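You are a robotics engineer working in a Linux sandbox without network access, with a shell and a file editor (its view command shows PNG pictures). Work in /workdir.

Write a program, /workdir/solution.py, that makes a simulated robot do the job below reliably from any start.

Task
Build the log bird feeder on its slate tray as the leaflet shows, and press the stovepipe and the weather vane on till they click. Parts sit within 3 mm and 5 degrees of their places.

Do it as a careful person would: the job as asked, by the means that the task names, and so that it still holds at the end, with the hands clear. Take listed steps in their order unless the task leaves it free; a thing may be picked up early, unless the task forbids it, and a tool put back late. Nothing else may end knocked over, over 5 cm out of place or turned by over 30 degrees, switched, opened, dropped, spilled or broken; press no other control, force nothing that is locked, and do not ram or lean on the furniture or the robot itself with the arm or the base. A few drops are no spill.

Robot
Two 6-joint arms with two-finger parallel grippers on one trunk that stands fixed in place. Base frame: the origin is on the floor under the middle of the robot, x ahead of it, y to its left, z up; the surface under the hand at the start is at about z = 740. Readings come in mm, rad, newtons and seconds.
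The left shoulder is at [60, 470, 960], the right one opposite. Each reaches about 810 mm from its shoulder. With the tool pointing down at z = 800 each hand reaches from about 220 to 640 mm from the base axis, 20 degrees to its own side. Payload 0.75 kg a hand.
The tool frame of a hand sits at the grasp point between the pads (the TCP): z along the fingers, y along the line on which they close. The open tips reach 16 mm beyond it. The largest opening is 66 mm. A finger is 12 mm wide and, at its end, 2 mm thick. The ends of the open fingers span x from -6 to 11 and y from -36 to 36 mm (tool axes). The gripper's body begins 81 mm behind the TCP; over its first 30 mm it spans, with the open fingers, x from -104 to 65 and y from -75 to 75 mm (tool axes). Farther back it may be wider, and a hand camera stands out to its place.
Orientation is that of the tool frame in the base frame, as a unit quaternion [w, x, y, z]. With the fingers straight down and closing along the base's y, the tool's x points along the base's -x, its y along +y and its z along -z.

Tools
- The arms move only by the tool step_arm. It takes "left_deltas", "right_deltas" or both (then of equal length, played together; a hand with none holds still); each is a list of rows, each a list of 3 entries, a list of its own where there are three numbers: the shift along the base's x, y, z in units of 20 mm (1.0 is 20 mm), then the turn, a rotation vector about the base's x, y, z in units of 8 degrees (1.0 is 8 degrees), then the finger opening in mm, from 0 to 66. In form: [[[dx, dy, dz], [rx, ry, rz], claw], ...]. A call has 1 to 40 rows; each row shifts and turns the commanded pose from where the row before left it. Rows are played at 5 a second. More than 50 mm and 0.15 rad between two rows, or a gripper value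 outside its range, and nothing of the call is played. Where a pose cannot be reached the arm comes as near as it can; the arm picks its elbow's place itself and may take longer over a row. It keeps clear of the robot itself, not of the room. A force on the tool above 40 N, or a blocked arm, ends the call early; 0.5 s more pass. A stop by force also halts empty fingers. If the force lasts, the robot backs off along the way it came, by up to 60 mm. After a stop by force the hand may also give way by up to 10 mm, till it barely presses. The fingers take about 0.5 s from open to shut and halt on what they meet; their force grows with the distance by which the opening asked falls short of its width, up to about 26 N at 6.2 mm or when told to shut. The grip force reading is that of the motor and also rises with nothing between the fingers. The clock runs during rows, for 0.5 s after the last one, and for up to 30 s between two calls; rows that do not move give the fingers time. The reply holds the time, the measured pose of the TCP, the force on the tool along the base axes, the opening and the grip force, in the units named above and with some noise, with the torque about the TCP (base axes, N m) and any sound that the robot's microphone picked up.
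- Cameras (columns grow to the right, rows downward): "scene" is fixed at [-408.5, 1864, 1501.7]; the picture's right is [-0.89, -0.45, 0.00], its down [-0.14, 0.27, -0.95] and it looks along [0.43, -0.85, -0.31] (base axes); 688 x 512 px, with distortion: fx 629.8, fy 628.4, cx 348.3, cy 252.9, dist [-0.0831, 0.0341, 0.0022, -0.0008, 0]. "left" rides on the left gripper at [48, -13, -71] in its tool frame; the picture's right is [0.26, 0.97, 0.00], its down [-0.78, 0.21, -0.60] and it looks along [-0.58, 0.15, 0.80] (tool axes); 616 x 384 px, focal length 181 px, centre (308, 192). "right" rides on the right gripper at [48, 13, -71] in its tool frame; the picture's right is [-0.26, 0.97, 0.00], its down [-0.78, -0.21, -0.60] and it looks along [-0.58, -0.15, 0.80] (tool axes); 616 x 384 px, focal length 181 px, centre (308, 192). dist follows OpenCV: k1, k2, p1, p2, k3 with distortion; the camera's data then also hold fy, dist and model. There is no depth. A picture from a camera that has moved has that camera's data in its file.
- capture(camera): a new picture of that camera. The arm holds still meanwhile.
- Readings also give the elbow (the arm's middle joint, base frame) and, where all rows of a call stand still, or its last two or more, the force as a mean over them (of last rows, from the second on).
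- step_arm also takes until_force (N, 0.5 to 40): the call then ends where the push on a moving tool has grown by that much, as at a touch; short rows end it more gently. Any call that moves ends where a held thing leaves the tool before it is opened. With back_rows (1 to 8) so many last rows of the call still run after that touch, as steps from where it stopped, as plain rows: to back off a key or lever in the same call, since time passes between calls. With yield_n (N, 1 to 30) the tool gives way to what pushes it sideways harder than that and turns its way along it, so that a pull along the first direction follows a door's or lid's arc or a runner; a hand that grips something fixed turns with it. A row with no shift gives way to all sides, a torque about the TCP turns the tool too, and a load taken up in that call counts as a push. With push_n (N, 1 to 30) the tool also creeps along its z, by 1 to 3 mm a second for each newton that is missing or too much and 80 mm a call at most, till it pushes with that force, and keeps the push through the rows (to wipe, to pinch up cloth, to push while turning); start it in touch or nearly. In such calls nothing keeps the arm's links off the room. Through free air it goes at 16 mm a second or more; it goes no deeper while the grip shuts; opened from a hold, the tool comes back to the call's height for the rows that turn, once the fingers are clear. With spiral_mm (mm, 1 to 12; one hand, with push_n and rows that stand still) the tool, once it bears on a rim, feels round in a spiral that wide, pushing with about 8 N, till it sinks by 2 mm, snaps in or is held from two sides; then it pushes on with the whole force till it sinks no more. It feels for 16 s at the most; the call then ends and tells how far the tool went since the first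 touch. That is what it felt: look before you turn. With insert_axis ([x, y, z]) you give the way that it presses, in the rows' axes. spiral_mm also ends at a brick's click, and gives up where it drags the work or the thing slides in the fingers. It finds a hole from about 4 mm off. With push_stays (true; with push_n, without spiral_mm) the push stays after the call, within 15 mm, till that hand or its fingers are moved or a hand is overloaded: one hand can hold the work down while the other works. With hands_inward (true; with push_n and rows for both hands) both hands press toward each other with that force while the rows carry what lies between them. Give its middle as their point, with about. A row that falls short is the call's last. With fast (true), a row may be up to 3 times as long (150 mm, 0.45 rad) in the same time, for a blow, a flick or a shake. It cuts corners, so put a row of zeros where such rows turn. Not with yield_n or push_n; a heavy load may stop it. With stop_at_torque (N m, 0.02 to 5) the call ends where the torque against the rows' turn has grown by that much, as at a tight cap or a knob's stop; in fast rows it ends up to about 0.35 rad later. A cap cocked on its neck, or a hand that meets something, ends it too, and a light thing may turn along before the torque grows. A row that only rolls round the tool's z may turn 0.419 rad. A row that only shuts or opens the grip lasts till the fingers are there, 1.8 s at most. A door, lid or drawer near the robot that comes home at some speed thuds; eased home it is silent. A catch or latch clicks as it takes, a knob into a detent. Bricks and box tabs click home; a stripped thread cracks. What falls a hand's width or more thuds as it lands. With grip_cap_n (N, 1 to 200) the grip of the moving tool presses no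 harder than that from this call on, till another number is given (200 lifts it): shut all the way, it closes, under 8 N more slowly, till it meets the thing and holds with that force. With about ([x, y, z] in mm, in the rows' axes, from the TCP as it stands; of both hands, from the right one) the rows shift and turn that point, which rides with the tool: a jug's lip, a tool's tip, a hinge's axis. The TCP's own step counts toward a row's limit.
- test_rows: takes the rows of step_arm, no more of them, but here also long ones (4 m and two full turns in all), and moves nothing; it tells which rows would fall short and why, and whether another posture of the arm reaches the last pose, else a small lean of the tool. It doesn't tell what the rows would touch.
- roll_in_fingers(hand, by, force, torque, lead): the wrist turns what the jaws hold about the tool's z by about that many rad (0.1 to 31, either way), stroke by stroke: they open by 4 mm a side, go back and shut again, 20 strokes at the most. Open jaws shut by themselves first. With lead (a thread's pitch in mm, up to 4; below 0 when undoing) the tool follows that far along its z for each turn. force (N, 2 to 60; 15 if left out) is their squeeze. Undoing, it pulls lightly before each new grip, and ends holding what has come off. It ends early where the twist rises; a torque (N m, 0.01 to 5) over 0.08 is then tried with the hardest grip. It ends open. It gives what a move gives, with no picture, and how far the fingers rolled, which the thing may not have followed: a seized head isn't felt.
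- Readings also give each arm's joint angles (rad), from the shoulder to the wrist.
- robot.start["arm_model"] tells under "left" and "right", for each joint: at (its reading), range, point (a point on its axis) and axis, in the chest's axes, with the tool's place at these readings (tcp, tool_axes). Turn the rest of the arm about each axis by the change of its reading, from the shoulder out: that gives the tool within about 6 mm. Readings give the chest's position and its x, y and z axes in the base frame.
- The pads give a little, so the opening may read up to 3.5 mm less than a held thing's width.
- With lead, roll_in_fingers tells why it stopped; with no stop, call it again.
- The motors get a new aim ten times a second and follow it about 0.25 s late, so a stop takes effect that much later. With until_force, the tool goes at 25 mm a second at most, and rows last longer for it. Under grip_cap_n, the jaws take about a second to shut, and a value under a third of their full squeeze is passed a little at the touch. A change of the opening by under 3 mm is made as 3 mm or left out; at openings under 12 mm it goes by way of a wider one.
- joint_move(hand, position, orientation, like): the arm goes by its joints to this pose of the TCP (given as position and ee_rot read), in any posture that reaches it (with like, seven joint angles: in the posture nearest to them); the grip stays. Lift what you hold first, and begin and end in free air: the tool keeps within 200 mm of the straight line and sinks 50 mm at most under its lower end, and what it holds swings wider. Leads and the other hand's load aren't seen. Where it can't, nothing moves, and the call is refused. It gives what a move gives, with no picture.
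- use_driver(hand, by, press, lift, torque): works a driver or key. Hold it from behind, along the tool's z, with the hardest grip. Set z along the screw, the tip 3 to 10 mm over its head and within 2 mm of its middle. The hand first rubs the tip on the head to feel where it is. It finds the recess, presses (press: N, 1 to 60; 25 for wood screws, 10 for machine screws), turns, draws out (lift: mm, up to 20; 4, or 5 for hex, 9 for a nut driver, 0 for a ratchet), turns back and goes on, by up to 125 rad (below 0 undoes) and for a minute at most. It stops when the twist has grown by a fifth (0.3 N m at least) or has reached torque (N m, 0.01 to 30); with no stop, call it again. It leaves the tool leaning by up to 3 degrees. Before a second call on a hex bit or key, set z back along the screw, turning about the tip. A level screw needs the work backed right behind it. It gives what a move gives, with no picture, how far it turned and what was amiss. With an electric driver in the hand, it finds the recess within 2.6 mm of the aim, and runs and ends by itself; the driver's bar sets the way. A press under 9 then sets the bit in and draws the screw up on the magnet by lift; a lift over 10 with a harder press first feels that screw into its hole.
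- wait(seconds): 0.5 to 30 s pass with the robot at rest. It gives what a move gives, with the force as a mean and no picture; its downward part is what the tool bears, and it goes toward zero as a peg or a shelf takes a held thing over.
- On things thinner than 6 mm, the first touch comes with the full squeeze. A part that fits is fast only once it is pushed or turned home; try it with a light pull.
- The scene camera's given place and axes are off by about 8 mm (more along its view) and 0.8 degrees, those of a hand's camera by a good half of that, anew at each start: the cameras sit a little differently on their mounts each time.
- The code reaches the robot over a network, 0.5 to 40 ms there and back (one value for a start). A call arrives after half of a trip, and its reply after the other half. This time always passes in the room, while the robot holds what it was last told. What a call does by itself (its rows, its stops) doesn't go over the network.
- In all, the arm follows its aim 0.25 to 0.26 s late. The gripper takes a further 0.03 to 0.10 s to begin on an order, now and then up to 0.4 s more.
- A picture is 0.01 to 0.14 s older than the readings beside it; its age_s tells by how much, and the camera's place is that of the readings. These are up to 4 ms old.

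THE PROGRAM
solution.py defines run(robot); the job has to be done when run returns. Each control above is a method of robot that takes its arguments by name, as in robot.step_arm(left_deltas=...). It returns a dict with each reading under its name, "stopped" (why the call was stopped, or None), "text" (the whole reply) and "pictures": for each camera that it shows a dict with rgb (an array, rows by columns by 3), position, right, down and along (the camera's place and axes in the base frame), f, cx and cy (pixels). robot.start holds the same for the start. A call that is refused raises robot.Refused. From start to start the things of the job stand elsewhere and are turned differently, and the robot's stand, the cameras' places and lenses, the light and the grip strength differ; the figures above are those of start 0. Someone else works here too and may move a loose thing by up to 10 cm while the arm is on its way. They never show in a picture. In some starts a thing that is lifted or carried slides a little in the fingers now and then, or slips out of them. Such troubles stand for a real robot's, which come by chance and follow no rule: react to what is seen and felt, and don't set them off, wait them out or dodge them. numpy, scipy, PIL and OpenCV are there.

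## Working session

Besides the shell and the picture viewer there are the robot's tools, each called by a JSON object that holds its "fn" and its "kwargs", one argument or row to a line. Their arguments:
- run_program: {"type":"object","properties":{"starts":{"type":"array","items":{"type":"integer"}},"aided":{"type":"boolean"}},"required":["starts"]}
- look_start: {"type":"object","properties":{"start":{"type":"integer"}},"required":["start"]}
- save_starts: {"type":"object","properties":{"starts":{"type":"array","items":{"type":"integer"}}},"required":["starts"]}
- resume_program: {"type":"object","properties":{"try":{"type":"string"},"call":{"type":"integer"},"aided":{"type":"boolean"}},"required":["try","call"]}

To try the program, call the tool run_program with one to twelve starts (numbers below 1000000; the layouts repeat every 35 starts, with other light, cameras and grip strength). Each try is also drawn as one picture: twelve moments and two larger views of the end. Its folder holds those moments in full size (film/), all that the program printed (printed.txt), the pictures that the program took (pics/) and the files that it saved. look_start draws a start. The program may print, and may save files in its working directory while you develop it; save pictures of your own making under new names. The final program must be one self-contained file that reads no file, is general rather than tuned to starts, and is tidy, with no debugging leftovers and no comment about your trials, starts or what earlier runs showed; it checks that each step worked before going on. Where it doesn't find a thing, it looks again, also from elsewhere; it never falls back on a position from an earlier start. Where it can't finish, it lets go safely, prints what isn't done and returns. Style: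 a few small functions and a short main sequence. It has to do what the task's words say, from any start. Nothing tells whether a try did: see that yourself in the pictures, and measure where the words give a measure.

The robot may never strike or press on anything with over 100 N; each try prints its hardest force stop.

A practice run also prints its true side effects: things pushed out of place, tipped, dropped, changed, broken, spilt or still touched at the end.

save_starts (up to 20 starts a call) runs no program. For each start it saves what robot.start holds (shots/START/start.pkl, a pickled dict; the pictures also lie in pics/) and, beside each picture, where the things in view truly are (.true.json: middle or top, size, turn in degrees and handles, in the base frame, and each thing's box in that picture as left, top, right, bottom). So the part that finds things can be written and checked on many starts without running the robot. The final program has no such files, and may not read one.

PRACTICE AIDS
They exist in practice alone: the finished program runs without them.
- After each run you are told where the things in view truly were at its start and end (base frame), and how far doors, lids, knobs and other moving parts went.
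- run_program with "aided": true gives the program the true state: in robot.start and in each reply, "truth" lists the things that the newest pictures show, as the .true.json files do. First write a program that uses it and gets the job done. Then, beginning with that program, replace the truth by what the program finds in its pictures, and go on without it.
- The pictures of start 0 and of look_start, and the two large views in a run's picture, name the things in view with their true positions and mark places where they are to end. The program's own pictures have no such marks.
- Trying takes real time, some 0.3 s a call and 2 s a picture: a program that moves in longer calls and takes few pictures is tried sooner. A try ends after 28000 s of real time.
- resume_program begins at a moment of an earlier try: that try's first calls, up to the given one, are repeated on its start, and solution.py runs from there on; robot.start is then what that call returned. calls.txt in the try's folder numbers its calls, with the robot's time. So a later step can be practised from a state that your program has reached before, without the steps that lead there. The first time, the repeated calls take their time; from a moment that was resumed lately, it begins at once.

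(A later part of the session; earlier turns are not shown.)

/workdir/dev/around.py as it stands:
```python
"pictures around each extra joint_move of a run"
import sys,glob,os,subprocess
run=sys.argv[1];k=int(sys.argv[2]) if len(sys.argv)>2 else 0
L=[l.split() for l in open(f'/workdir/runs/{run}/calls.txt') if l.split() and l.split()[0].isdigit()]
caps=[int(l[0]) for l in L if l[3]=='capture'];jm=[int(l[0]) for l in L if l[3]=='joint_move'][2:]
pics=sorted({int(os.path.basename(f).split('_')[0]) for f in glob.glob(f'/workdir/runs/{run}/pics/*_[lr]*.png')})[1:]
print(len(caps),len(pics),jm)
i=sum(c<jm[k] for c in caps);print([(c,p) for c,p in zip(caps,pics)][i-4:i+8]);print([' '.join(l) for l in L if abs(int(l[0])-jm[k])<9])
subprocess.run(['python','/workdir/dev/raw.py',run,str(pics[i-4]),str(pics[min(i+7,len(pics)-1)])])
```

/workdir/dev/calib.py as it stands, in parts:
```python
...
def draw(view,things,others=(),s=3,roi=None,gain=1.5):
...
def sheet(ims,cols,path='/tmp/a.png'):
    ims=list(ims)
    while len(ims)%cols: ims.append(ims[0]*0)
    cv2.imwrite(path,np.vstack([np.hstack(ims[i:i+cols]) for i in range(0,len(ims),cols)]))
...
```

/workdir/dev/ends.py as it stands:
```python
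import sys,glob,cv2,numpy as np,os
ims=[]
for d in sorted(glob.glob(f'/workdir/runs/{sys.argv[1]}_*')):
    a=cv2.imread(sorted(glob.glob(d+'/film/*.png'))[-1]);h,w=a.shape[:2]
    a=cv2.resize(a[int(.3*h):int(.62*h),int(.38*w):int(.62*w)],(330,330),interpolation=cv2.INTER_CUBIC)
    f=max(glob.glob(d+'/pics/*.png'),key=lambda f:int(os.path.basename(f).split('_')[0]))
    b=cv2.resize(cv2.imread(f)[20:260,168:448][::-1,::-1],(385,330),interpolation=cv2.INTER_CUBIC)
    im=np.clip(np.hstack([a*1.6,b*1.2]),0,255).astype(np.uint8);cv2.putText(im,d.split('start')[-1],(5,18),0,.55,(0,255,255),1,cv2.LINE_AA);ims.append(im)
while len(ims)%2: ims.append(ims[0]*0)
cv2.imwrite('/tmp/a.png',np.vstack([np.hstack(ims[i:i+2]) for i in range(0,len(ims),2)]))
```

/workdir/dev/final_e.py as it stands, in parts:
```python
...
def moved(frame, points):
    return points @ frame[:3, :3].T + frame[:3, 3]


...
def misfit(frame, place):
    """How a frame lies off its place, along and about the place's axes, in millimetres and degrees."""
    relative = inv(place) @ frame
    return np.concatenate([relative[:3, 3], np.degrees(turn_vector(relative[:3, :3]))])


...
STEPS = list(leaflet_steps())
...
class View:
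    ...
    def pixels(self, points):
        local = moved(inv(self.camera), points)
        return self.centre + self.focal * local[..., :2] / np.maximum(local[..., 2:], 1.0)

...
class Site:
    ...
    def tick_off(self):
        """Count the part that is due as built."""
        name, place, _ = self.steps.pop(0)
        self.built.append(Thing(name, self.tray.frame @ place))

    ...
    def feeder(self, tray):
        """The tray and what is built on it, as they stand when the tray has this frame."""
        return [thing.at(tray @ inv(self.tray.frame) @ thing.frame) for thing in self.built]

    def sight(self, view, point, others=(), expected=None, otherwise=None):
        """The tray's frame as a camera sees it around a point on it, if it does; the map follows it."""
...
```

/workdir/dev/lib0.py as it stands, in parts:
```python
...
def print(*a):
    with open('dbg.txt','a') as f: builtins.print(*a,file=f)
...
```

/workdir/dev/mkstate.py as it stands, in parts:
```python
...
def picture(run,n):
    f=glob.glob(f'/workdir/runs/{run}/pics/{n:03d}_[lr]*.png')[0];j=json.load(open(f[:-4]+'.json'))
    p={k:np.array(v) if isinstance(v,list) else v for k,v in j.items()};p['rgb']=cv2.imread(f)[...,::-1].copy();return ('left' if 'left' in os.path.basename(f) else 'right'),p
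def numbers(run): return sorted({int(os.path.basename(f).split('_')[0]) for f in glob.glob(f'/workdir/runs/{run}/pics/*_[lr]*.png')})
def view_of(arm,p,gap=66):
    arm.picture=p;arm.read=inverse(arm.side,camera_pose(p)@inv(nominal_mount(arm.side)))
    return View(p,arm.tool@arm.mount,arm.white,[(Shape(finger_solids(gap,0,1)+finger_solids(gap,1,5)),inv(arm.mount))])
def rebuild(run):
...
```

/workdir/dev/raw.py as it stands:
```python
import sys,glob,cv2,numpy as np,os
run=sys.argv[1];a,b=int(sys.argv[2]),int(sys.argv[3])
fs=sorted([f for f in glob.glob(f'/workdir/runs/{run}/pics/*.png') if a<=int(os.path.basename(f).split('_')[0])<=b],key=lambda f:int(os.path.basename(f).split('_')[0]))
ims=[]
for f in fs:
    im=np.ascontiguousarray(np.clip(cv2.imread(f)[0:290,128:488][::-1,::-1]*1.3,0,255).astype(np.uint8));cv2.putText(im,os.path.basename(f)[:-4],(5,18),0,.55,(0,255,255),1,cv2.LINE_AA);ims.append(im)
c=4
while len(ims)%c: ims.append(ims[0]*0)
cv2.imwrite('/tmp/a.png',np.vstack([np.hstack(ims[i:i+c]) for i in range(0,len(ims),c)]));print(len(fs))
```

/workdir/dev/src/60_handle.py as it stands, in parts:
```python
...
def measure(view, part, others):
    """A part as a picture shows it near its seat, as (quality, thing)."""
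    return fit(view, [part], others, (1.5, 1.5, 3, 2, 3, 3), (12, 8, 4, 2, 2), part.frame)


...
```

View /tmp/a.png

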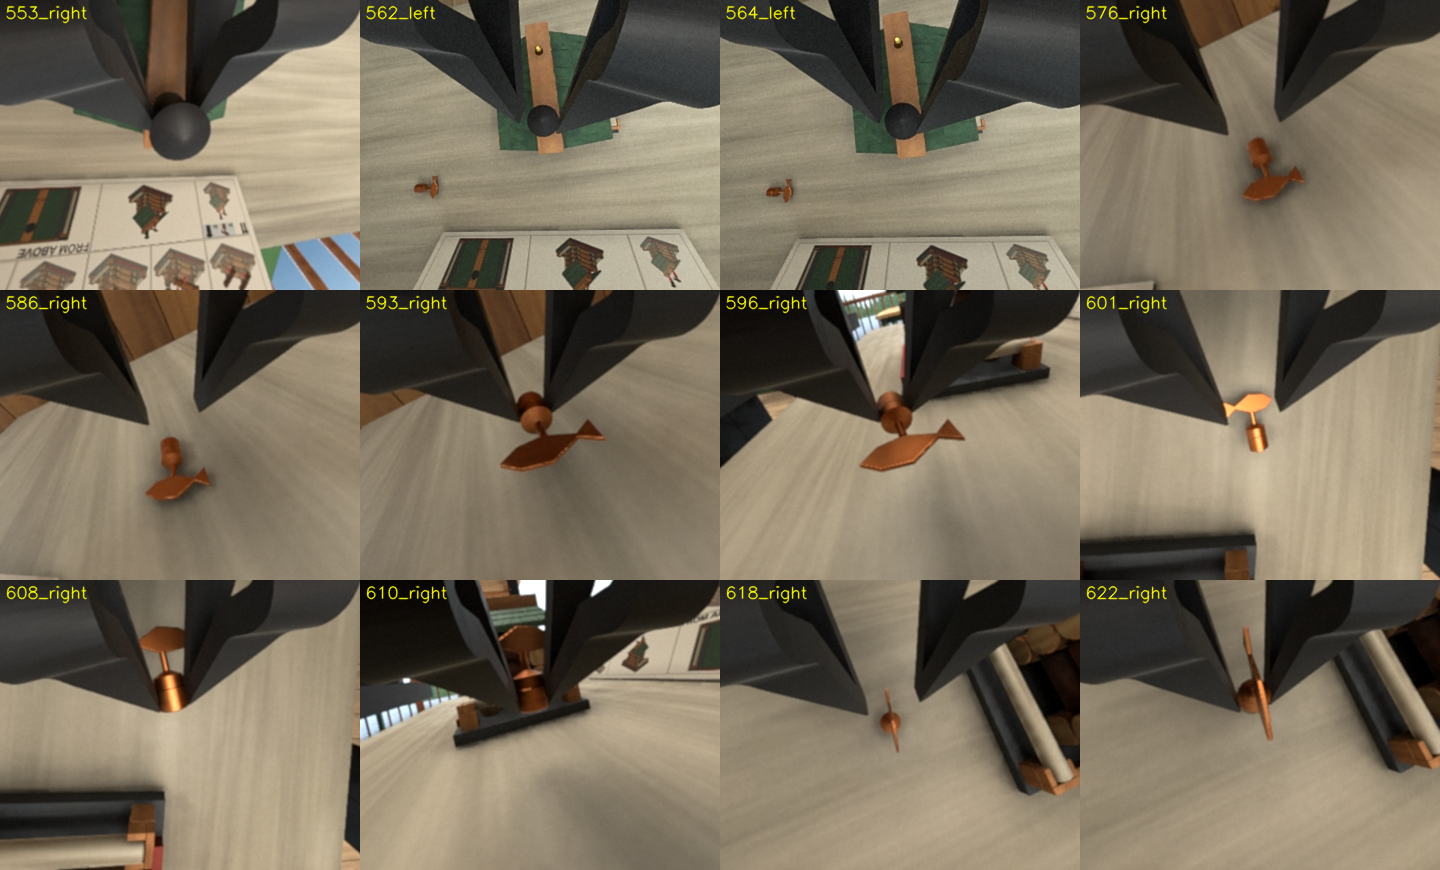

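{"fn": "run_program", "kwargs": {
  "starts": [7160,7161,7162,7163,7164,7165,7166,7186]
}}

```text
start 7160: the program ran to its end; ended at 1481 s after 629 calls; force stops 0; side effects: none; picture: runs/071_start7160/film.png
truly, at the start (base frame, mm): birch perch middle [341.0, 32.0, 746.0], turned 73.0 degrees; birch perch middle [393.0, 33.0, 746.0], turned -95.0 degrees; long log middle [311.0, 430.0, 752.0], turned -97.0 degrees; long log middle [389.0, 398.0, 752.0], turned -86.0 degrees; short log middle [318.0, 171.0, 752.0], turned -91.0 degrees; short log middle [383.0, 248.0, 752.0], turned -97.0 degrees; long log middle [436.0, 458.0, 752.0], turned -93.0 degrees; long log middle [489.0, 426.0, 752.0], turned -96.0 degrees; short log middle [657.0, 226.0, 752.0], turned 83.0 degrees; short log middle [648.0, 38.0, 752.0], turned 62.0 degrees; long log middle [621.0, 459.0, 752.0], turned 27.0 degrees; long log middle [703.0, 324.0, 752.0], turned -179.0 degrees; short log middle [458.0, 253.0, 752.0], turned -122.0 degrees; short log middle [583.0, 305.0, 752.0], turned -78.0 degrees; red gable middle [516.0, -188.0, 789.0], turned -89.0 degrees; green gable middle [580.0, -179.0, 789.0], turned -88.0 degrees
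truly, at the end (base frame, mm): birch perch middle [503.0, -42.0, 776.0], turned 0.0 degrees; birch perch middle [504.0, 144.0, 776.0], turned -1.0 degrees; long log middle [538.0, 51.0, 813.0], turned 89.0 degrees; long log middle [468.0, 52.0, 766.0], turned 89.0 degrees; short log middle [504.0, 6.0, 801.0], turned 179.0 degrees; short log middle [503.0, 6.0, 778.0], turned 0.0 degrees; long log middle [538.0, 51.0, 766.0], turned -90.0 degrees; long log middle [539.0, 51.0, 789.0], turned 89.0 degrees; short log middle [503.0, 5.0, 825.0], turned 180.0 degrees; short log middle [503.0, 96.0, 825.0], turned -1.0 degrees; long log middle [470.0, 52.0, 789.0], turned -90.0 degrees; long log middle [469.0, 52.0, 813.0], turned 90.0 degrees; short log middle [504.0, 96.0, 801.0], turned 0.0 degrees; short log middle [503.0, 97.0, 778.0], turned -1.0 degrees; red gable middle [468.0, 52.0, 875.0], turned -90.0 degrees; green gable middle [538.0, 51.0, 875.0], turned 90.0 degrees
The roof sits 0.5 mm and 0.8 degrees off.
The pipe sits 0.4 mm and 0.7 degrees off.
The vane sits 0.4 mm and 2.7 degrees off.

start 7161: the program ran to its end; ended at 1377 s after 677 calls; force stops 0; side effects: none; picture: runs/071_start7161/film.png
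truly, at the start (base frame, mm): birch perch middle [320.0, -24.0, 746.0], turned -83.0 degrees; birch perch middle [451.0, -142.0, 746.0], turned 96.0 degrees; long log middle [309.0, 422.0, 752.0], turned -81.0 degrees; long log middle [416.0, 414.0, 752.0], turned -61.0 degrees; short log middle [357.0, 263.0, 752.0], turned -84.0 degrees; long log middle [573.0, 306.0, 752.0], turned 2.0 degrees; long log middle [503.0, 432.0, 752.0], turned -90.0 degrees; short log middle [466.0, 234.0, 752.0], turned 175.0 degrees; short log middle [353.0, 115.0, 752.0], turned -117.0 degrees; long log middle [561.0, 418.0, 752.0], turned -97.0 degrees; long log middle [660.0, 510.0, 752.0], turned -91.0 degrees; short log middle [661.0, 217.0, 752.0], turned -130.0 degrees; short log middle [713.0, 378.0, 752.0], turned 45.0 degrees; red gable middle [528.0, -211.0, 789.0], turned -78.0 degrees; green gable middle [583.0, -154.0, 789.0], turned -92.0 degrees; shingled roof middle [346.0, -181.0, 773.0], turned -84.0 degrees
truly, at the end (base frame, mm): birch perch middle [509.0, -46.0, 776.0], turned -179.0 degrees; birch perch middle [506.0, 138.0, 776.0], turned 1.0 degrees; long log middle [543.0, 47.0, 813.0], turned 91.0 degrees; long log middle [474.0, 45.0, 766.0], turned 91.0 degrees; short log middle [509.0, 1.0, 801.0], turned -179.0 degrees; long log middle [474.0, 45.0, 789.0], turned -89.0 degrees; long log middle [544.0, 47.0, 766.0], turned -89.0 degrees; short log middle [508.0, 1.0, 778.0], turned -179.0 degrees; long log middle [544.0, 47.0, 789.0], turned 91.0 degrees; long log middle [474.0, 45.0, 813.0], turned 91.0 degrees; short log middle [509.0, 0.0, 825.0], turned 1.0 degrees; red gable middle [473.0, 45.0, 875.0], turned -89.0 degrees; shingled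 roof middle [509.0, 45.0, 882.0], turned -89.0 degrees; stovepipe middle [543.0, 46.0, 936.0], turned -79.0 degrees; fish weather vane middle [473.0, 44.0, 938.0], turned -90.0 degrees
The roof sits 0.7 mm and 1.2 degrees off.
The pipe sits 0.3 mm and 0.6 degrees off.
The vane sits 0.4 mm and 0.6 degrees off.

start 7162: the program ran to its end; ended at 1258 s after 549 calls; force stops 0; side effects: none; picture: runs/071_start7162/film.png
truly, at the start (base frame, mm): birch perch middle [284.0, -78.0, 746.0], turned 11.0 degrees; birch perch middle [428.0, -306.0, 746.0], turned 87.0 degrees; long log middle [237.0, 290.0, 752.0], turned -90.0 degrees; long log middle [299.0, 331.0, 752.0], turned -92.0 degrees; short log middle [584.0, 91.0, 752.0], turned -97.0 degrees; short log middle [331.0, 72.0, 752.0], turned -88.0 degrees; long log middle [373.0, 296.0, 752.0], turned -79.0 degrees; long log middle [431.0, 337.0, 752.0], turned -87.0 degrees; short log middle [285.0, 83.0, 752.0], turned -92.0 degrees; short log middle [293.0, -26.0, 752.0], turned -8.0 degrees; long log middle [497.0, 361.0, 752.0], turned -88.0 degrees; long log middle [541.0, 292.0, 752.0], turned -90.0 degrees; short log middle [477.0, 141.0, 752.0], turned -75.0 degrees; short log middle [655.0, 349.0, 752.0], turned 27.0 degrees; red gable middle [464.0, -268.0, 789.0], turned -90.0 degrees; green gable middle [510.0, -309.0, 789.0], turned -96.0 degrees
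truly, at the end (base frame, mm): birch perch middle [454.0, -143.0, 776.0], turned 0.0 degrees; birch perch middle [455.0, 43.0, 776.0], turned 0.0 degrees; long log middle [420.0, -49.0, 813.0], turned 90.0 degrees; long log middle [419.0, -49.0, 766.0], turned 90.0 degrees; short log middle [456.0, -94.0, 801.0], turned -180.0 degrees; long log middle [490.0, -50.0, 789.0], turned 90.0 degrees; long log middle [491.0, -51.0, 766.0], turned -90.0 degrees; short log middle [456.0, -4.0, 778.0], turned 180.0 degrees; short log middle [456.0, -94.0, 778.0], turned -180.0 degrees; long log middle [421.0, -50.0, 789.0], turned -90.0 degrees; long log middle [491.0, -49.0, 813.0], turned -90.0 degrees; short log middle [455.0, -5.0, 801.0], turned 0.0 degrees; short log middle [456.0, -95.0, 825.0], turned 0.0 degrees; red gable middle [420.0, -51.0, 875.0], turned 89.0 degrees; shingled roof middle [456.0, -51.0, 882.0], turned -90.0 degrees; stovepipe middle [491.0, -51.0, 936.0], turned -104.0 degrees
The roof sits 1.2 mm and 1.2 degrees off.
The pipe sits 0.5 mm and 0.5 degrees off.
The vane sits 0.3 mm and 0.5 degrees off.

start 7163: the program ran to its end; ended at 1225 s after 572 calls; force stops 0; side effects: none; picture: runs/071_start7163/film.png
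truly, at the start (base frame, mm): birch perch middle [305.0, -13.0, 746.0], turned 43.0 degrees; birch perch middle [335.0, 151.0, 746.0], turned -88.0 degrees; long log middle [313.0, 319.0, 752.0], turned 96.0 degrees; long log middle [450.0, 457.0, 752.0], turned 83.0 degrees; short log middle [558.0, 201.0, 752.0], turned 6.0 degrees; short log middle [252.0, 123.0, 752.0], turned -73.0 degrees; long log middle [394.0, 460.0, 752.0], turned -91.0 degrees; long log middle [616.0, 457.0, 752.0], turned -178.0 degrees; short log middle [380.0, 291.0, 752.0], turned -86.0 degrees; short log middle [454.0, 249.0, 752.0], turned -90.0 degrees; long log middle [498.0, 415.0, 752.0], turned -90.0 degrees; long log middle [564.0, 339.0, 752.0], turned 82.0 degrees; short log middle [590.0, 40.0, 752.0], turned -64.0 degrees; short log middle [684.0, 305.0, 752.0], turned -82.0 degrees; red gable middle [435.0, -177.0, 789.0], turned -77.0 degrees; green gable middle [530.0, -148.0, 789.0], turned -70.0 degrees
truly, at the end (base frame, mm): birch perch middle [455.0, -40.0, 776.0], turned -179.0 degrees; birch perch middle [453.0, 145.0, 776.0], turned -180.0 degrees; long log middle [487.0, 54.0, 813.0], turned -89.0 degrees; long log middle [487.0, 54.0, 766.0], turned 91.0 degrees; short log middle [452.0, 98.0, 801.0], turned 1.0 degrees; short log middle [453.0, 8.0, 825.0], turned -179.0 degrees; long log middle [487.0, 54.0, 789.0], turned -89.0 degrees; long log middle [418.0, 53.0, 813.0], turned -89.0 degrees; short log middle [452.0, 97.0, 778.0], turned 1.0 degrees; short log middle [453.0, 8.0, 778.0], turned 1.0 degrees; long log middle [417.0, 53.0, 789.0], turned -89.0 degrees; long log middle [417.0, 53.0, 766.0], turned 91.0 degrees; short log middle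 [453.0, 8.0, 801.0], turned 1.0 degrees; short log middle [452.0, 98.0, 825.0], turned 1.0 degrees; red gable middle [418.0, 52.0, 875.0], turned 91.0 degrees; green gable middle [489.0, 54.0, 875.0], turned -89.0 degrees
The roof sits 0.6 mm and 0.9 degrees off.
The pipe sits 1.9 mm and 1.6 degrees off.
The vane sits 0.6 mm and 1.1 degrees off.

start 7164: the program ran to its end; ended at 1263 s after 571 calls; force stops 0; side effects: none; picture: runs/071_start7164/film.png
truly, at the start (base frame, mm): birch perch middle [290.0, 9.0, 746.0], turned -90.0 degrees; birch perch middle [585.0, 47.0, 746.0], turned 111.0 degrees; long log middle [334.0, 480.0, 752.0], turned -90.0 degrees; long log middle [484.0, 526.0, 752.0], turned 102.0 degrees; short log middle [326.0, 330.0, 752.0], turned 85.0 degrees; short log middle [289.0, 193.0, 752.0], turned 112.0 degrees; long log middle [378.0, 398.0, 752.0], turned -90.0 degrees; long log middle [498.0, 371.0, 752.0], turned -18.0 degrees; short log middle [607.0, 183.0, 752.0], turned 97.0 degrees; short log middle [445.0, 251.0, 752.0], turned -100.0 degrees; long log middle [659.0, 449.0, 752.0], turned -66.0 degrees; long log middle [566.0, 522.0, 752.0], turned -109.0 degrees; short log middle [533.0, 236.0, 752.0], turned -76.0 degrees; short log middle [673.0, 306.0, 752.0], turned 149.0 degrees; red gable middle [508.0, -197.0, 789.0], turned -61.0 degrees; green gable middle [587.0, -182.0, 789.0], turned -94.0 degrees
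truly, at the end (base frame, mm): birch perch middle [454.0, -43.0, 776.0], turned 2.0 degrees; birch perch middle [450.0, 143.0, 776.0], turned -179.0 degrees; long log middle [487.0, 50.0, 813.0], turned -89.0 degrees; long log middle [417.0, 48.0, 789.0], turned 92.0 degrees; short log middle [454.0, 6.0, 801.0], turned 1.0 degrees; short log middle [452.0, 94.0, 778.0], turned -179.0 degrees; long log middle [488.0, 50.0, 766.0], turned 92.0 degrees; long log middle [488.0, 50.0, 789.0], turned 92.0 degrees; short log middle [452.0, 94.0, 825.0], turned -178.0 degrees; short log middle [452.0, 95.0, 801.0], turned -179.0 degrees; long log middle [417.0, 48.0, 813.0], turned -89.0 degrees; long log middle [418.0, 48.0, 766.0], turned -89.0 degrees; short log middle [455.0, 4.0, 778.0], turned 1.0 degrees; short log middle [454.0, 4.0, 825.0], turned -179.0 degrees; red gable middle [417.0, 48.0, 875.0], turned 92.0 degrees; green gable middle [487.0, 50.0, 875.0], turned -88.0 degrees
The roof sits 1.2 mm and 1.0 degrees off.
The pipe is not seen well.
The vane sits 0.5 mm and 0.6 degrees off.

start 7165: the program ran to its end; ended at 1137 s after 514 calls; force stops 0; side effects: none; picture: runs/071_start7165/film.png
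truly, at the start (base frame, mm): birch perch middle [257.0, 120.0, 746.0], turned 66.0 degrees; birch perch middle [313.0, 29.0, 746.0], turned -85.0 degrees; long log middle [252.0, 404.0, 752.0], turned -76.0 degrees; long log middle [321.0, 454.0, 752.0], turned -79.0 degrees; short log middle [264.0, 256.0, 752.0], turned -96.0 degrees; short log middle [338.0, 204.0, 752.0], turned -94.0 degrees; long log middle [375.0, 453.0, 752.0], turned -90.0 degrees; long log middle [422.0, 404.0, 752.0], turned -96.0 degrees; short log middle [384.0, 255.0, 752.0], turned -89.0 degrees; short log middle [350.0, 12.0, 752.0], turned -89.0 degrees; long log middle [534.0, 328.0, 752.0], turned -106.0 degrees; long log middle [605.0, 496.0, 752.0], turned -93.0 degrees; short log middle [610.0, 334.0, 752.0], turned -81.0 degrees; short log middle [435.0, 257.0, 752.0], turned 90.0 degrees; red gable middle [518.0, -193.0, 789.0], turned -97.0 degrees; green gable middle [584.0, -132.0, 789.0], turned -102.0 degrees
truly, at the end (base frame, mm): birch perch middle [456.0, 142.0, 776.0], turned 0.0 degrees; birch perch middle [455.0, -43.0, 776.0], turned -180.0 degrees; long log middle [420.0, 49.0, 813.0], turned 90.0 degrees; long log middle [491.0, 49.0, 813.0], turned 90.0 degrees; short log middle [455.0, 5.0, 825.0], turned 180.0 degrees; short log middle [456.0, 94.0, 778.0], turned 180.0 degrees; long log middle [491.0, 50.0, 789.0], turned -90.0 degrees; long log middle [489.0, 51.0, 766.0], turned -90.0 degrees; short log middle [456.0, 6.0, 801.0], turned 180.0 degrees; short log middle [456.0, 94.0, 825.0], turned 180.0 degrees; long log middle [419.0, 49.0, 766.0], turned -90.0 degrees; long log middle [420.0, 50.0, 789.0], turned 90.0 degrees; short log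 middle [454.0, 94.0, 801.0], turned 0.0 degrees; short log middle [456.0, 5.0, 778.0], turned 180.0 degrees; red gable middle [420.0, 49.0, 875.0], turned -90.0 degrees; green gable middle [490.0, 50.0, 875.0], turned -90.0 degrees
The roof sits 0.5 mm and 0.9 degrees off.
The pipe sits 0.6 mm and 0.6 degrees off.
The vane sits 0.6 mm and 0.4 degrees off.

start 7166: the program ran to its end; ended at 1433 s after 661 calls; force stops 0; side effects: none; picture: runs/071_start7166/film.png
truly, at the start (base frame, mm): birch perch middle [291.0, -111.0, 746.0], turned -54.0 degrees; birch perch middle [568.0, -77.0, 746.0], turned 82.0 degrees; long log middle [260.0, 345.0, 752.0], turned -71.0 degrees; long log middle [336.0, 413.0, 752.0], turned 86.0 degrees; short log middle [262.0, 85.0, 752.0], turned -77.0 degrees; short log middle [337.0, 150.0, 752.0], turned -97.0 degrees; long log middle [392.0, 389.0, 752.0], turned 85.0 degrees; long log middle [440.0, 332.0, 752.0], turned -92.0 degrees; short log middle [384.0, 155.0, 752.0], turned -89.0 degrees; short log middle [538.0, 138.0, 752.0], turned -123.0 degrees; long log middle [494.0, 287.0, 752.0], turned -90.0 degrees; long log middle [540.0, 355.0, 752.0], turned -92.0 degrees; short log middle [755.0, 335.0, 752.0], turned 75.0 degrees; short log middle [612.0, 141.0, 752.0], turned 92.0 degrees; red gable middle [432.0, -262.0, 789.0], turned -88.0 degrees; green gable middle [526.0, -314.0, 789.0], turned -114.0 degrees
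truly, at the end (base frame, mm): birch perch middle [457.0, -142.0, 776.0], turned -179.0 degrees; birch perch middle [456.0, 43.0, 776.0], turned -179.0 degrees; long log middle [492.0, -49.0, 789.0], turned 91.0 degrees; long log middle [422.0, -50.0, 813.0], turned -89.0 degrees; short log middle [458.0, -94.0, 778.0], turned -179.0 degrees; short log middle [456.0, -4.0, 778.0], turned -179.0 degrees; long log middle [491.0, -50.0, 766.0], turned 91.0 degrees; long log middle [422.0, -50.0, 766.0], turned -89.0 degrees; short log middle [458.0, -94.0, 801.0], turned -179.0 degrees; short log middle [457.0, -5.0, 801.0], turned 1.0 degrees; long log middle [422.0, -50.0, 789.0], turned 90.0 degrees; long log middle [492.0, -49.0, 813.0], turned -90.0 degrees; short log middle [457.0, -5.0, 825.0], turned -179.0 degrees; short log middle [458.0, -94.0, 825.0], turned 1.0 degrees; red gable middle [421.0, -51.0, 875.0], turned -89.0 degrees; green gable middle [492.0, -50.0, 875.0], turned 91.0 degrees
The roof sits 0.7 mm and 1.0 degrees off.
The pipe sits 0.8 mm and 0.7 degrees off.
The vane sits 0.6 mm and 0.5 degrees off.

start 7186: the program ran to its end; ended at 1274 s after 579 calls; force stops 0; side effects: none; picture: runs/071_start7186/film.png
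truly, at the start (base frame, mm): birch perch middle [352.0, -39.0, 746.0], turned -23.0 degrees; birch perch middle [651.0, -74.0, 746.0], turned 97.0 degrees; long log middle [427.0, 533.0, 752.0], turned 106.0 degrees; long log middle [380.0, 372.0, 752.0], turned -88.0 degrees; short log middle [315.0, 315.0, 752.0], turned -74.0 degrees; short log middle [356.0, 176.0, 752.0], turned 14.0 degrees; long log middle [437.0, 378.0, 752.0], turned -81.0 degrees; long log middle [496.0, 370.0, 752.0], turned -98.0 degrees; short log middle [316.0, 71.0, 752.0], turned 101.0 degrees; short log middle [425.0, 250.0, 752.0], turned -13.0 degrees; long log middle [554.0, 404.0, 752.0], turned -87.0 degrees; long log middle [615.0, 375.0, 752.0], turned -93.0 degrees; short log middle [703.0, 375.0, 752.0], turned -89.0 degrees; short log middle [551.0, 205.0, 752.0], turned -81.0 degrees; red gable middle [509.0, -253.0, 789.0], turned -96.0 degrees; green gable middle [559.0, -222.0, 789.0], turned -87.0 degrees
truly, at the end (base frame, mm): birch perch middle [503.0, -93.0, 776.0], turned 0.0 degrees; birch perch middle [505.0, 94.0, 776.0], turned 179.0 degrees; long log middle [540.0, 1.0, 813.0], turned 89.0 degrees; long log middle [539.0, 1.0, 766.0], turned -91.0 degrees; short log middle [504.0, -45.0, 825.0], turned 179.0 degrees; short log middle [504.0, -45.0, 801.0], turned -1.0 degrees; long log middle [469.0, 2.0, 766.0], turned -91.0 degrees; long log middle [539.0, 1.0, 789.0], turned -91.0 degrees; short log middle [503.0, -45.0, 778.0], turned 0.0 degrees; short log middle [504.0, 46.0, 801.0], turned 179.0 degrees; long log middle [469.0, 1.0, 789.0], turned 89.0 degrees; long log middle [469.0, 2.0, 813.0], turned -91.0 degrees; short log middle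 [504.0, 46.0, 825.0], turned 179.0 degrees; short log middle [504.0, 46.0, 778.0], turned -1.0 degrees; red gable middle [469.0, 0.0, 875.0], turned -90.0 degrees; green gable middle [539.0, 0.0, 875.0], turned -90.0 degrees
The roof sits 0.7 mm and 1.0 degrees off.
The pipe sits 0.5 mm and 0.2 degrees off.
The vane sits 0.4 mm and 1.2 degrees off.
```

```bash
cd /workdir && cmp solution.py dev/final_e.py && echo same && for d in runs/071_*; do echo $d joint_moves $(grep -c joint_move $d/calls.txt); done && python dev/ends.py 071 && cat dev/src/70_main.py
```

```text
same
runs/071_start7160 joint_moves 2
runs/071_start7161 joint_moves 2
runs/071_start7162 joint_moves 3
runs/071_start7163 joint_moves 2
runs/071_start7164 joint_moves 2
runs/071_start7165 joint_moves 2
runs/071_start7166 joint_moves 2
runs/071_start7186 joint_moves 2
# ---------------------------------------------------------------- the job

def get_ready(robot):
    """Calibrate the arms, and find the tray and the parts."""
    arms = [Arm(robot, side) for side in SIGN]
    site = Site(arms, calibrate(arms))
    site.search(KIT, tumbled=False)
    return site


def recheck(site, step):
    """Make sure that a perch, which nothing holds in its cradles, has not been knocked out of them since it was laid."""
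    site.reopen(step)
    try:
        seat_perch(site, step[1], end=0)
        site.tick_off()
    except Setback:
        dbg('  RECHECK failed')
        recover(site)
        install(site)


def review(site):
    """Look over the finished feeder, and report how the last parts sit on it."""
    arm, top = min(site.arms, key=lambda arm: arm.parked), STEPS[-3][1][:3, 3]
    view = site.look_at(arm, moved(site.tray.frame, top), product((220, 260, 300), (0,), (35, 20), (0, 20, -20)))
    if view and (tray := site.sight(view, top)) is not None:
        feeder = site.feeder(tray)
        for part in (part for part in feeder if part.name in ('roof', *PRESSED)):
            quality, seen = measure(view, part, [other for other in feeder if other is not part])
            shift, twist = norm(misfit(seen.frame, part.frame).reshape(2, 3), axis=1)
            verdict = f'sits {shift:.1f} mm and {twist:.1f} degrees off' if quality > 0.3 else 'is not seen well'
            print(f'The {part.name} {verdict}.')


def withdraw(site):
    """Put down whatever is still held, and take both hands away from the work."""
    for arm in site.arms:
        with suppress(Setback, Failure):
            if arm.load and (spot := route_for(site, arm.load.name).spot(arm, apart=True)) is not None:
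                set_down(site, arm, spot)
        with suppress(Setback, Failure):
            if arm.load:
                let_go(site, arm)
            arm.park(Relief(site.besides()))


def run(robot):
    site = None
    try:
        site = get_ready(robot)
        while site.steps:
            install(site)
        for perch in STEPS[:KIT['perch']]:
            recheck(site, perch)
        with suppress(Setback, Failure):
            review(site)
    except (Failure, Setback, robot.Refused) as reason:
        remaining = site.steps if site else STEPS
        print(f'Stopped, because {reason}. Not done: {", ".join(name for name, _, _ in remaining)}.')
    if site:
        withdraw(site)
```

View /tmp/a.png

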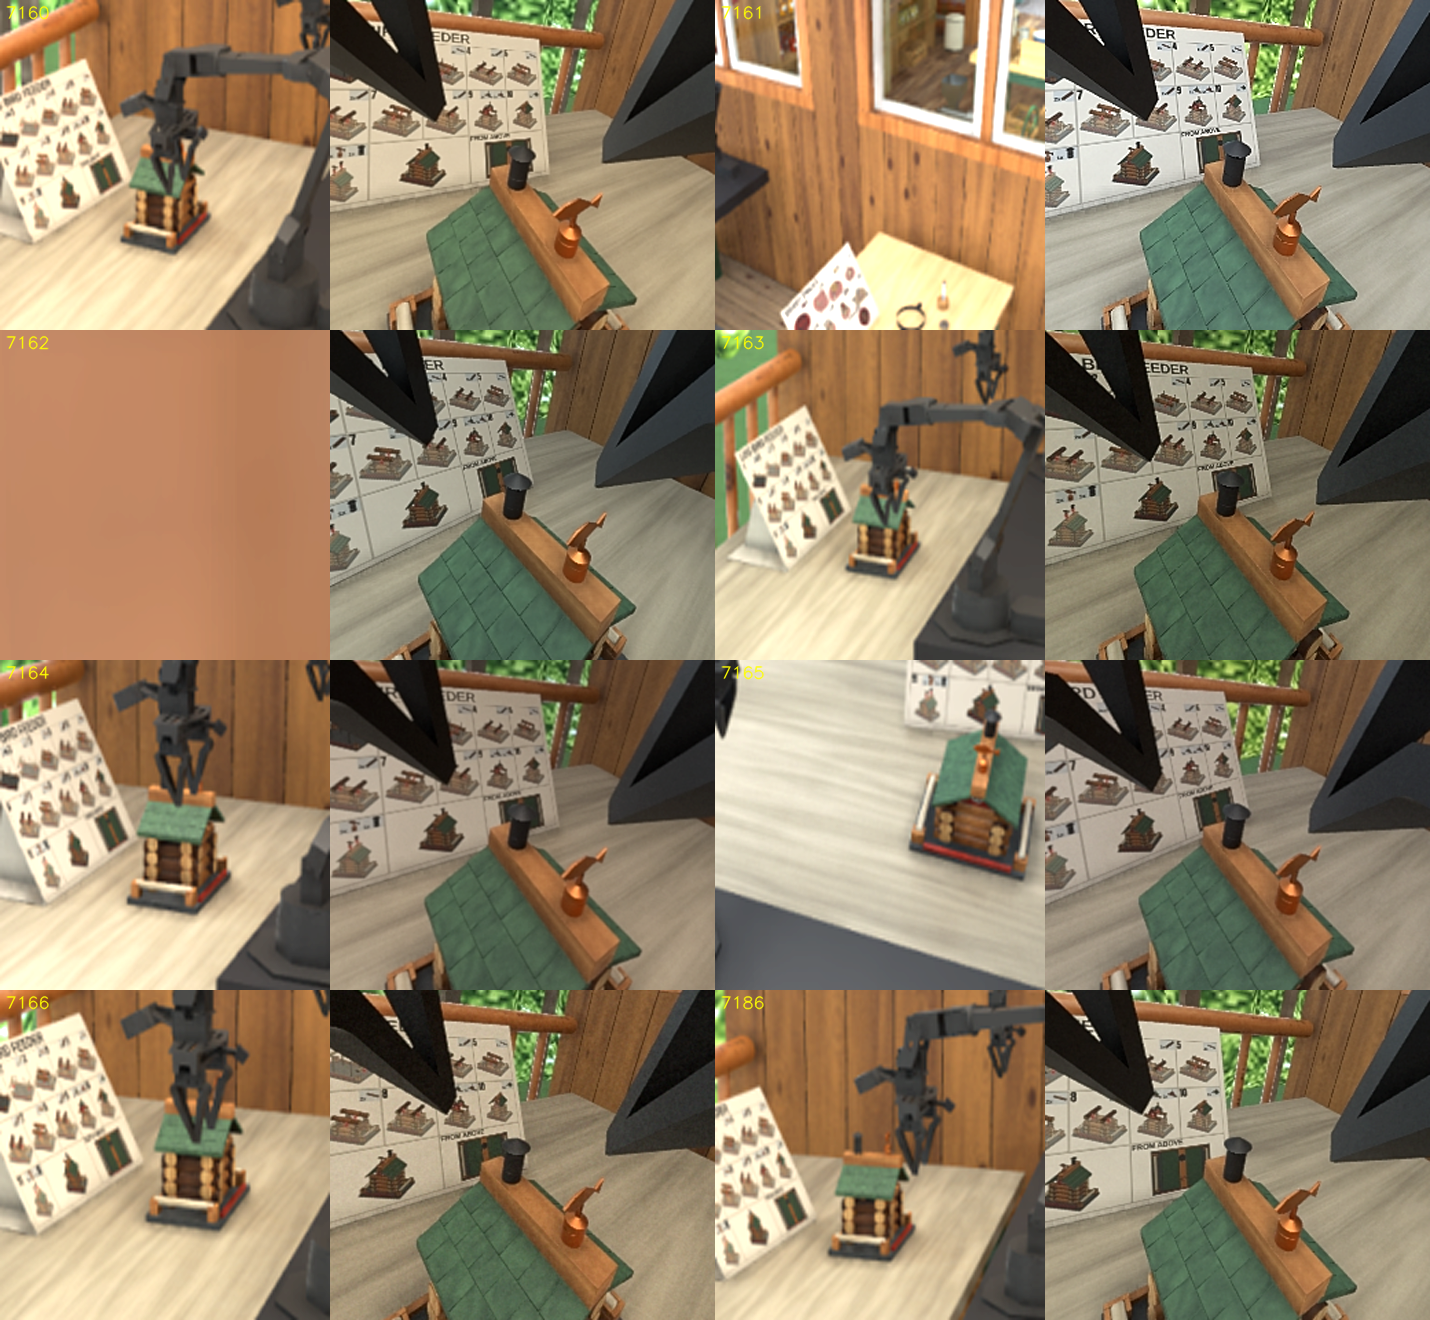

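View /workdir/runs/071_start7164/film.png

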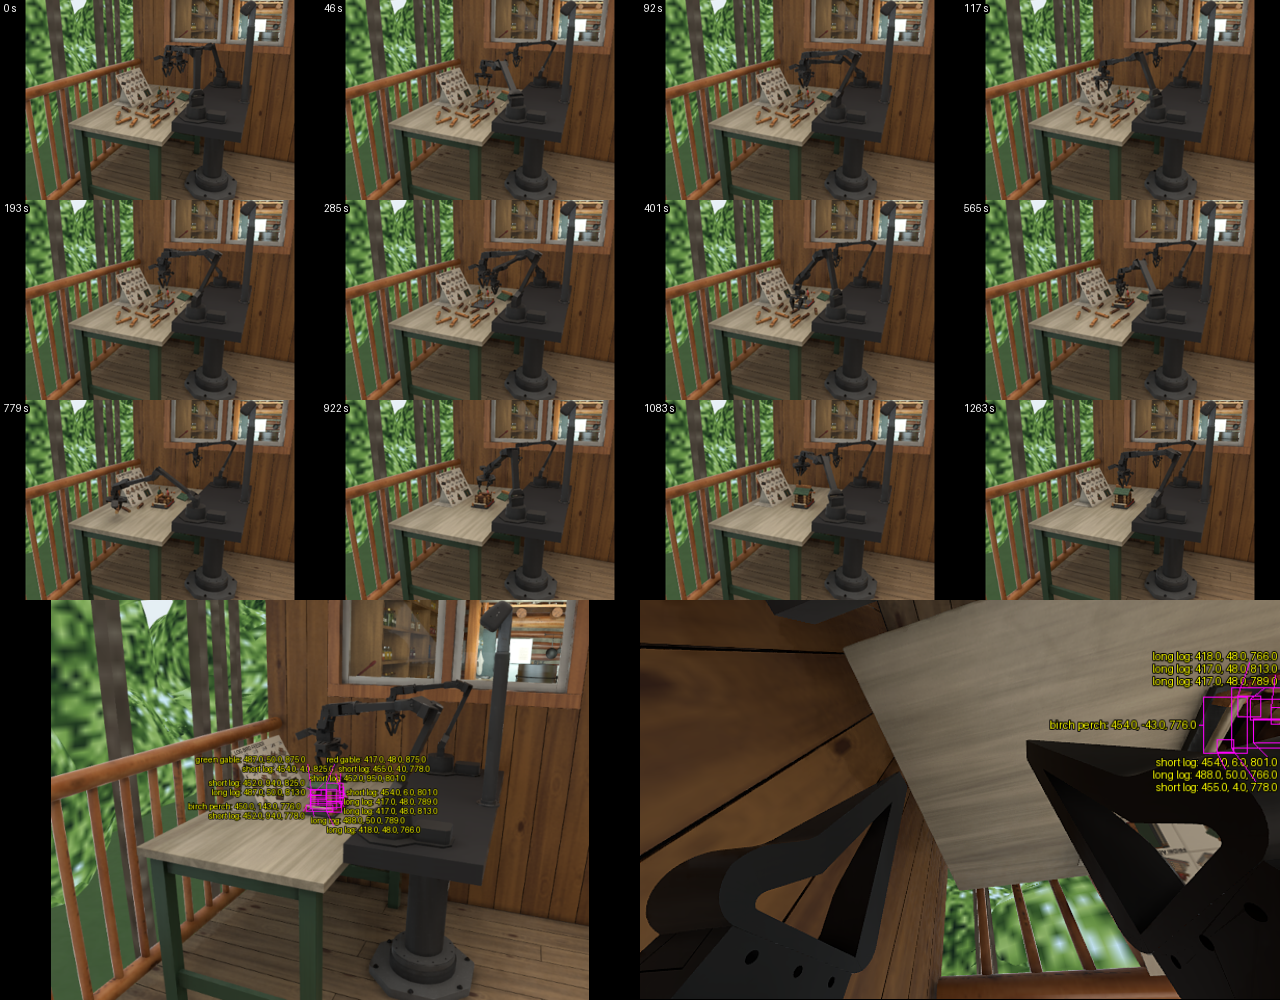

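```bash
cd /workdir/dev && cat > t_64.py <<'E'
from t_res import *
run='071_start7164'
site=rebuild(run)
while site.steps: site.tick_off()
site.loose=[t for t in site.loose if t.name=='leaflet']
top=STEPS[-3][1][:3,3];ims=[]
for n in numbers(run)[-18:]:
    side,p=picture(run,n);A=site.arms[side=='right'];v=view_of(A,p,16)
    tray=site.sight(v,top)
    if tray is None: print(n,side,'no tray');continue
    F=site.feeder(tray);P=[t for t in F if t.name=='pipe'][0];O=[t for t in F if t is not P]
    q,s=measure(v,P,O);print(n,side,'%.2f'%q,misfit(s.frame,P.frame))
    if q>0.2:
        u,w=v.pixels(moved(P.frame,np.array([[0,0,18.]])))[0].astype(int)
        if 36<u<580 and 36<w<348:
            im=draw(v,[P],O,s=5,roi=(u-36,w-36,u+36,w+36),gain=2.2,text=str(n));ims.append(im)
sheet(ims[-8:],4,'/tmp/b.png')
E
python t_64.py; rm -f dbg.txt ../dbg.txt; cd /workdir && python dev/around.py 071_start7162
```

```text
567 right no tray
571 right no tray
573 right 0.00 [ 0.  0.  0. -0. -0. -0.]
578 right no tray
582 right 0.00 [ 0.  0.  0. -0.  0.  0.]
586 right no tray
589 right 0.46 [ 0.55  0.21 -2.22 -0.37  1.96 -0.91]
591 right 0.40 [ 0.7   0.12 -1.95 -0.03  2.38  0.83]
593 right 0.22 [ 0.73  0.22 -1.72  0.01  2.56  0.39]
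600 left 0.42 [ 0.57  0.04 -2.74 -1.07  1.29 -0.16]
602 left 0.52 [ 0.61  0.03 -3.   -1.23  1.59 -0.43]
607 left 0.43 [ 0.51  0.09 -2.18 -1.45  1.88 -0.37]
609 left 0.43 [ 0.46  0.12 -2.38 -1.4   2.11 -0.37]
615 right 0.44 [-0.69  0.13 -0.48  0.03 -0.91  0.24]
617 right 0.27 [ 0.04  0.36  0.13 -0.26  0.18 -0.15]
620 left 0.00 [-0.69 -0.21 -0.45  0.13 -0.87 -0.04]
622 left 0.12 [-0.02 -0.37 -0.04  0.03  0.21  0.23]
624 left 0.25 [-0.11 -0.37  0.26  0.04  0.04 -0.14]
12
170 170 [322]
[(306, 350), (312, 356), (314, 359), (318, 363), (324, 369), (326, 371), (328, 373), (330, 375), (334, 380), (336, 382), (338, 384), (340, 386)]
['314 734.8 s capture', '315 737.8 s step_arm', '316 739.4 s step_arm', '317 741.3 s step_arm', '318 741.3 s capture', '319 746.8 s step_arm', '320 748.4 s step_arm', '321 750.1 s step_arm', '322 750.9 s joint_move', '323 753.8 s step_arm', '324 753.8 s capture', '325 758.3 s step_arm', '326 758.3 s capture', '327 762.7 s step_arm', '328 762.7 s capture', '329 768.0 s step_arm', '330 768.0 s capture']
```

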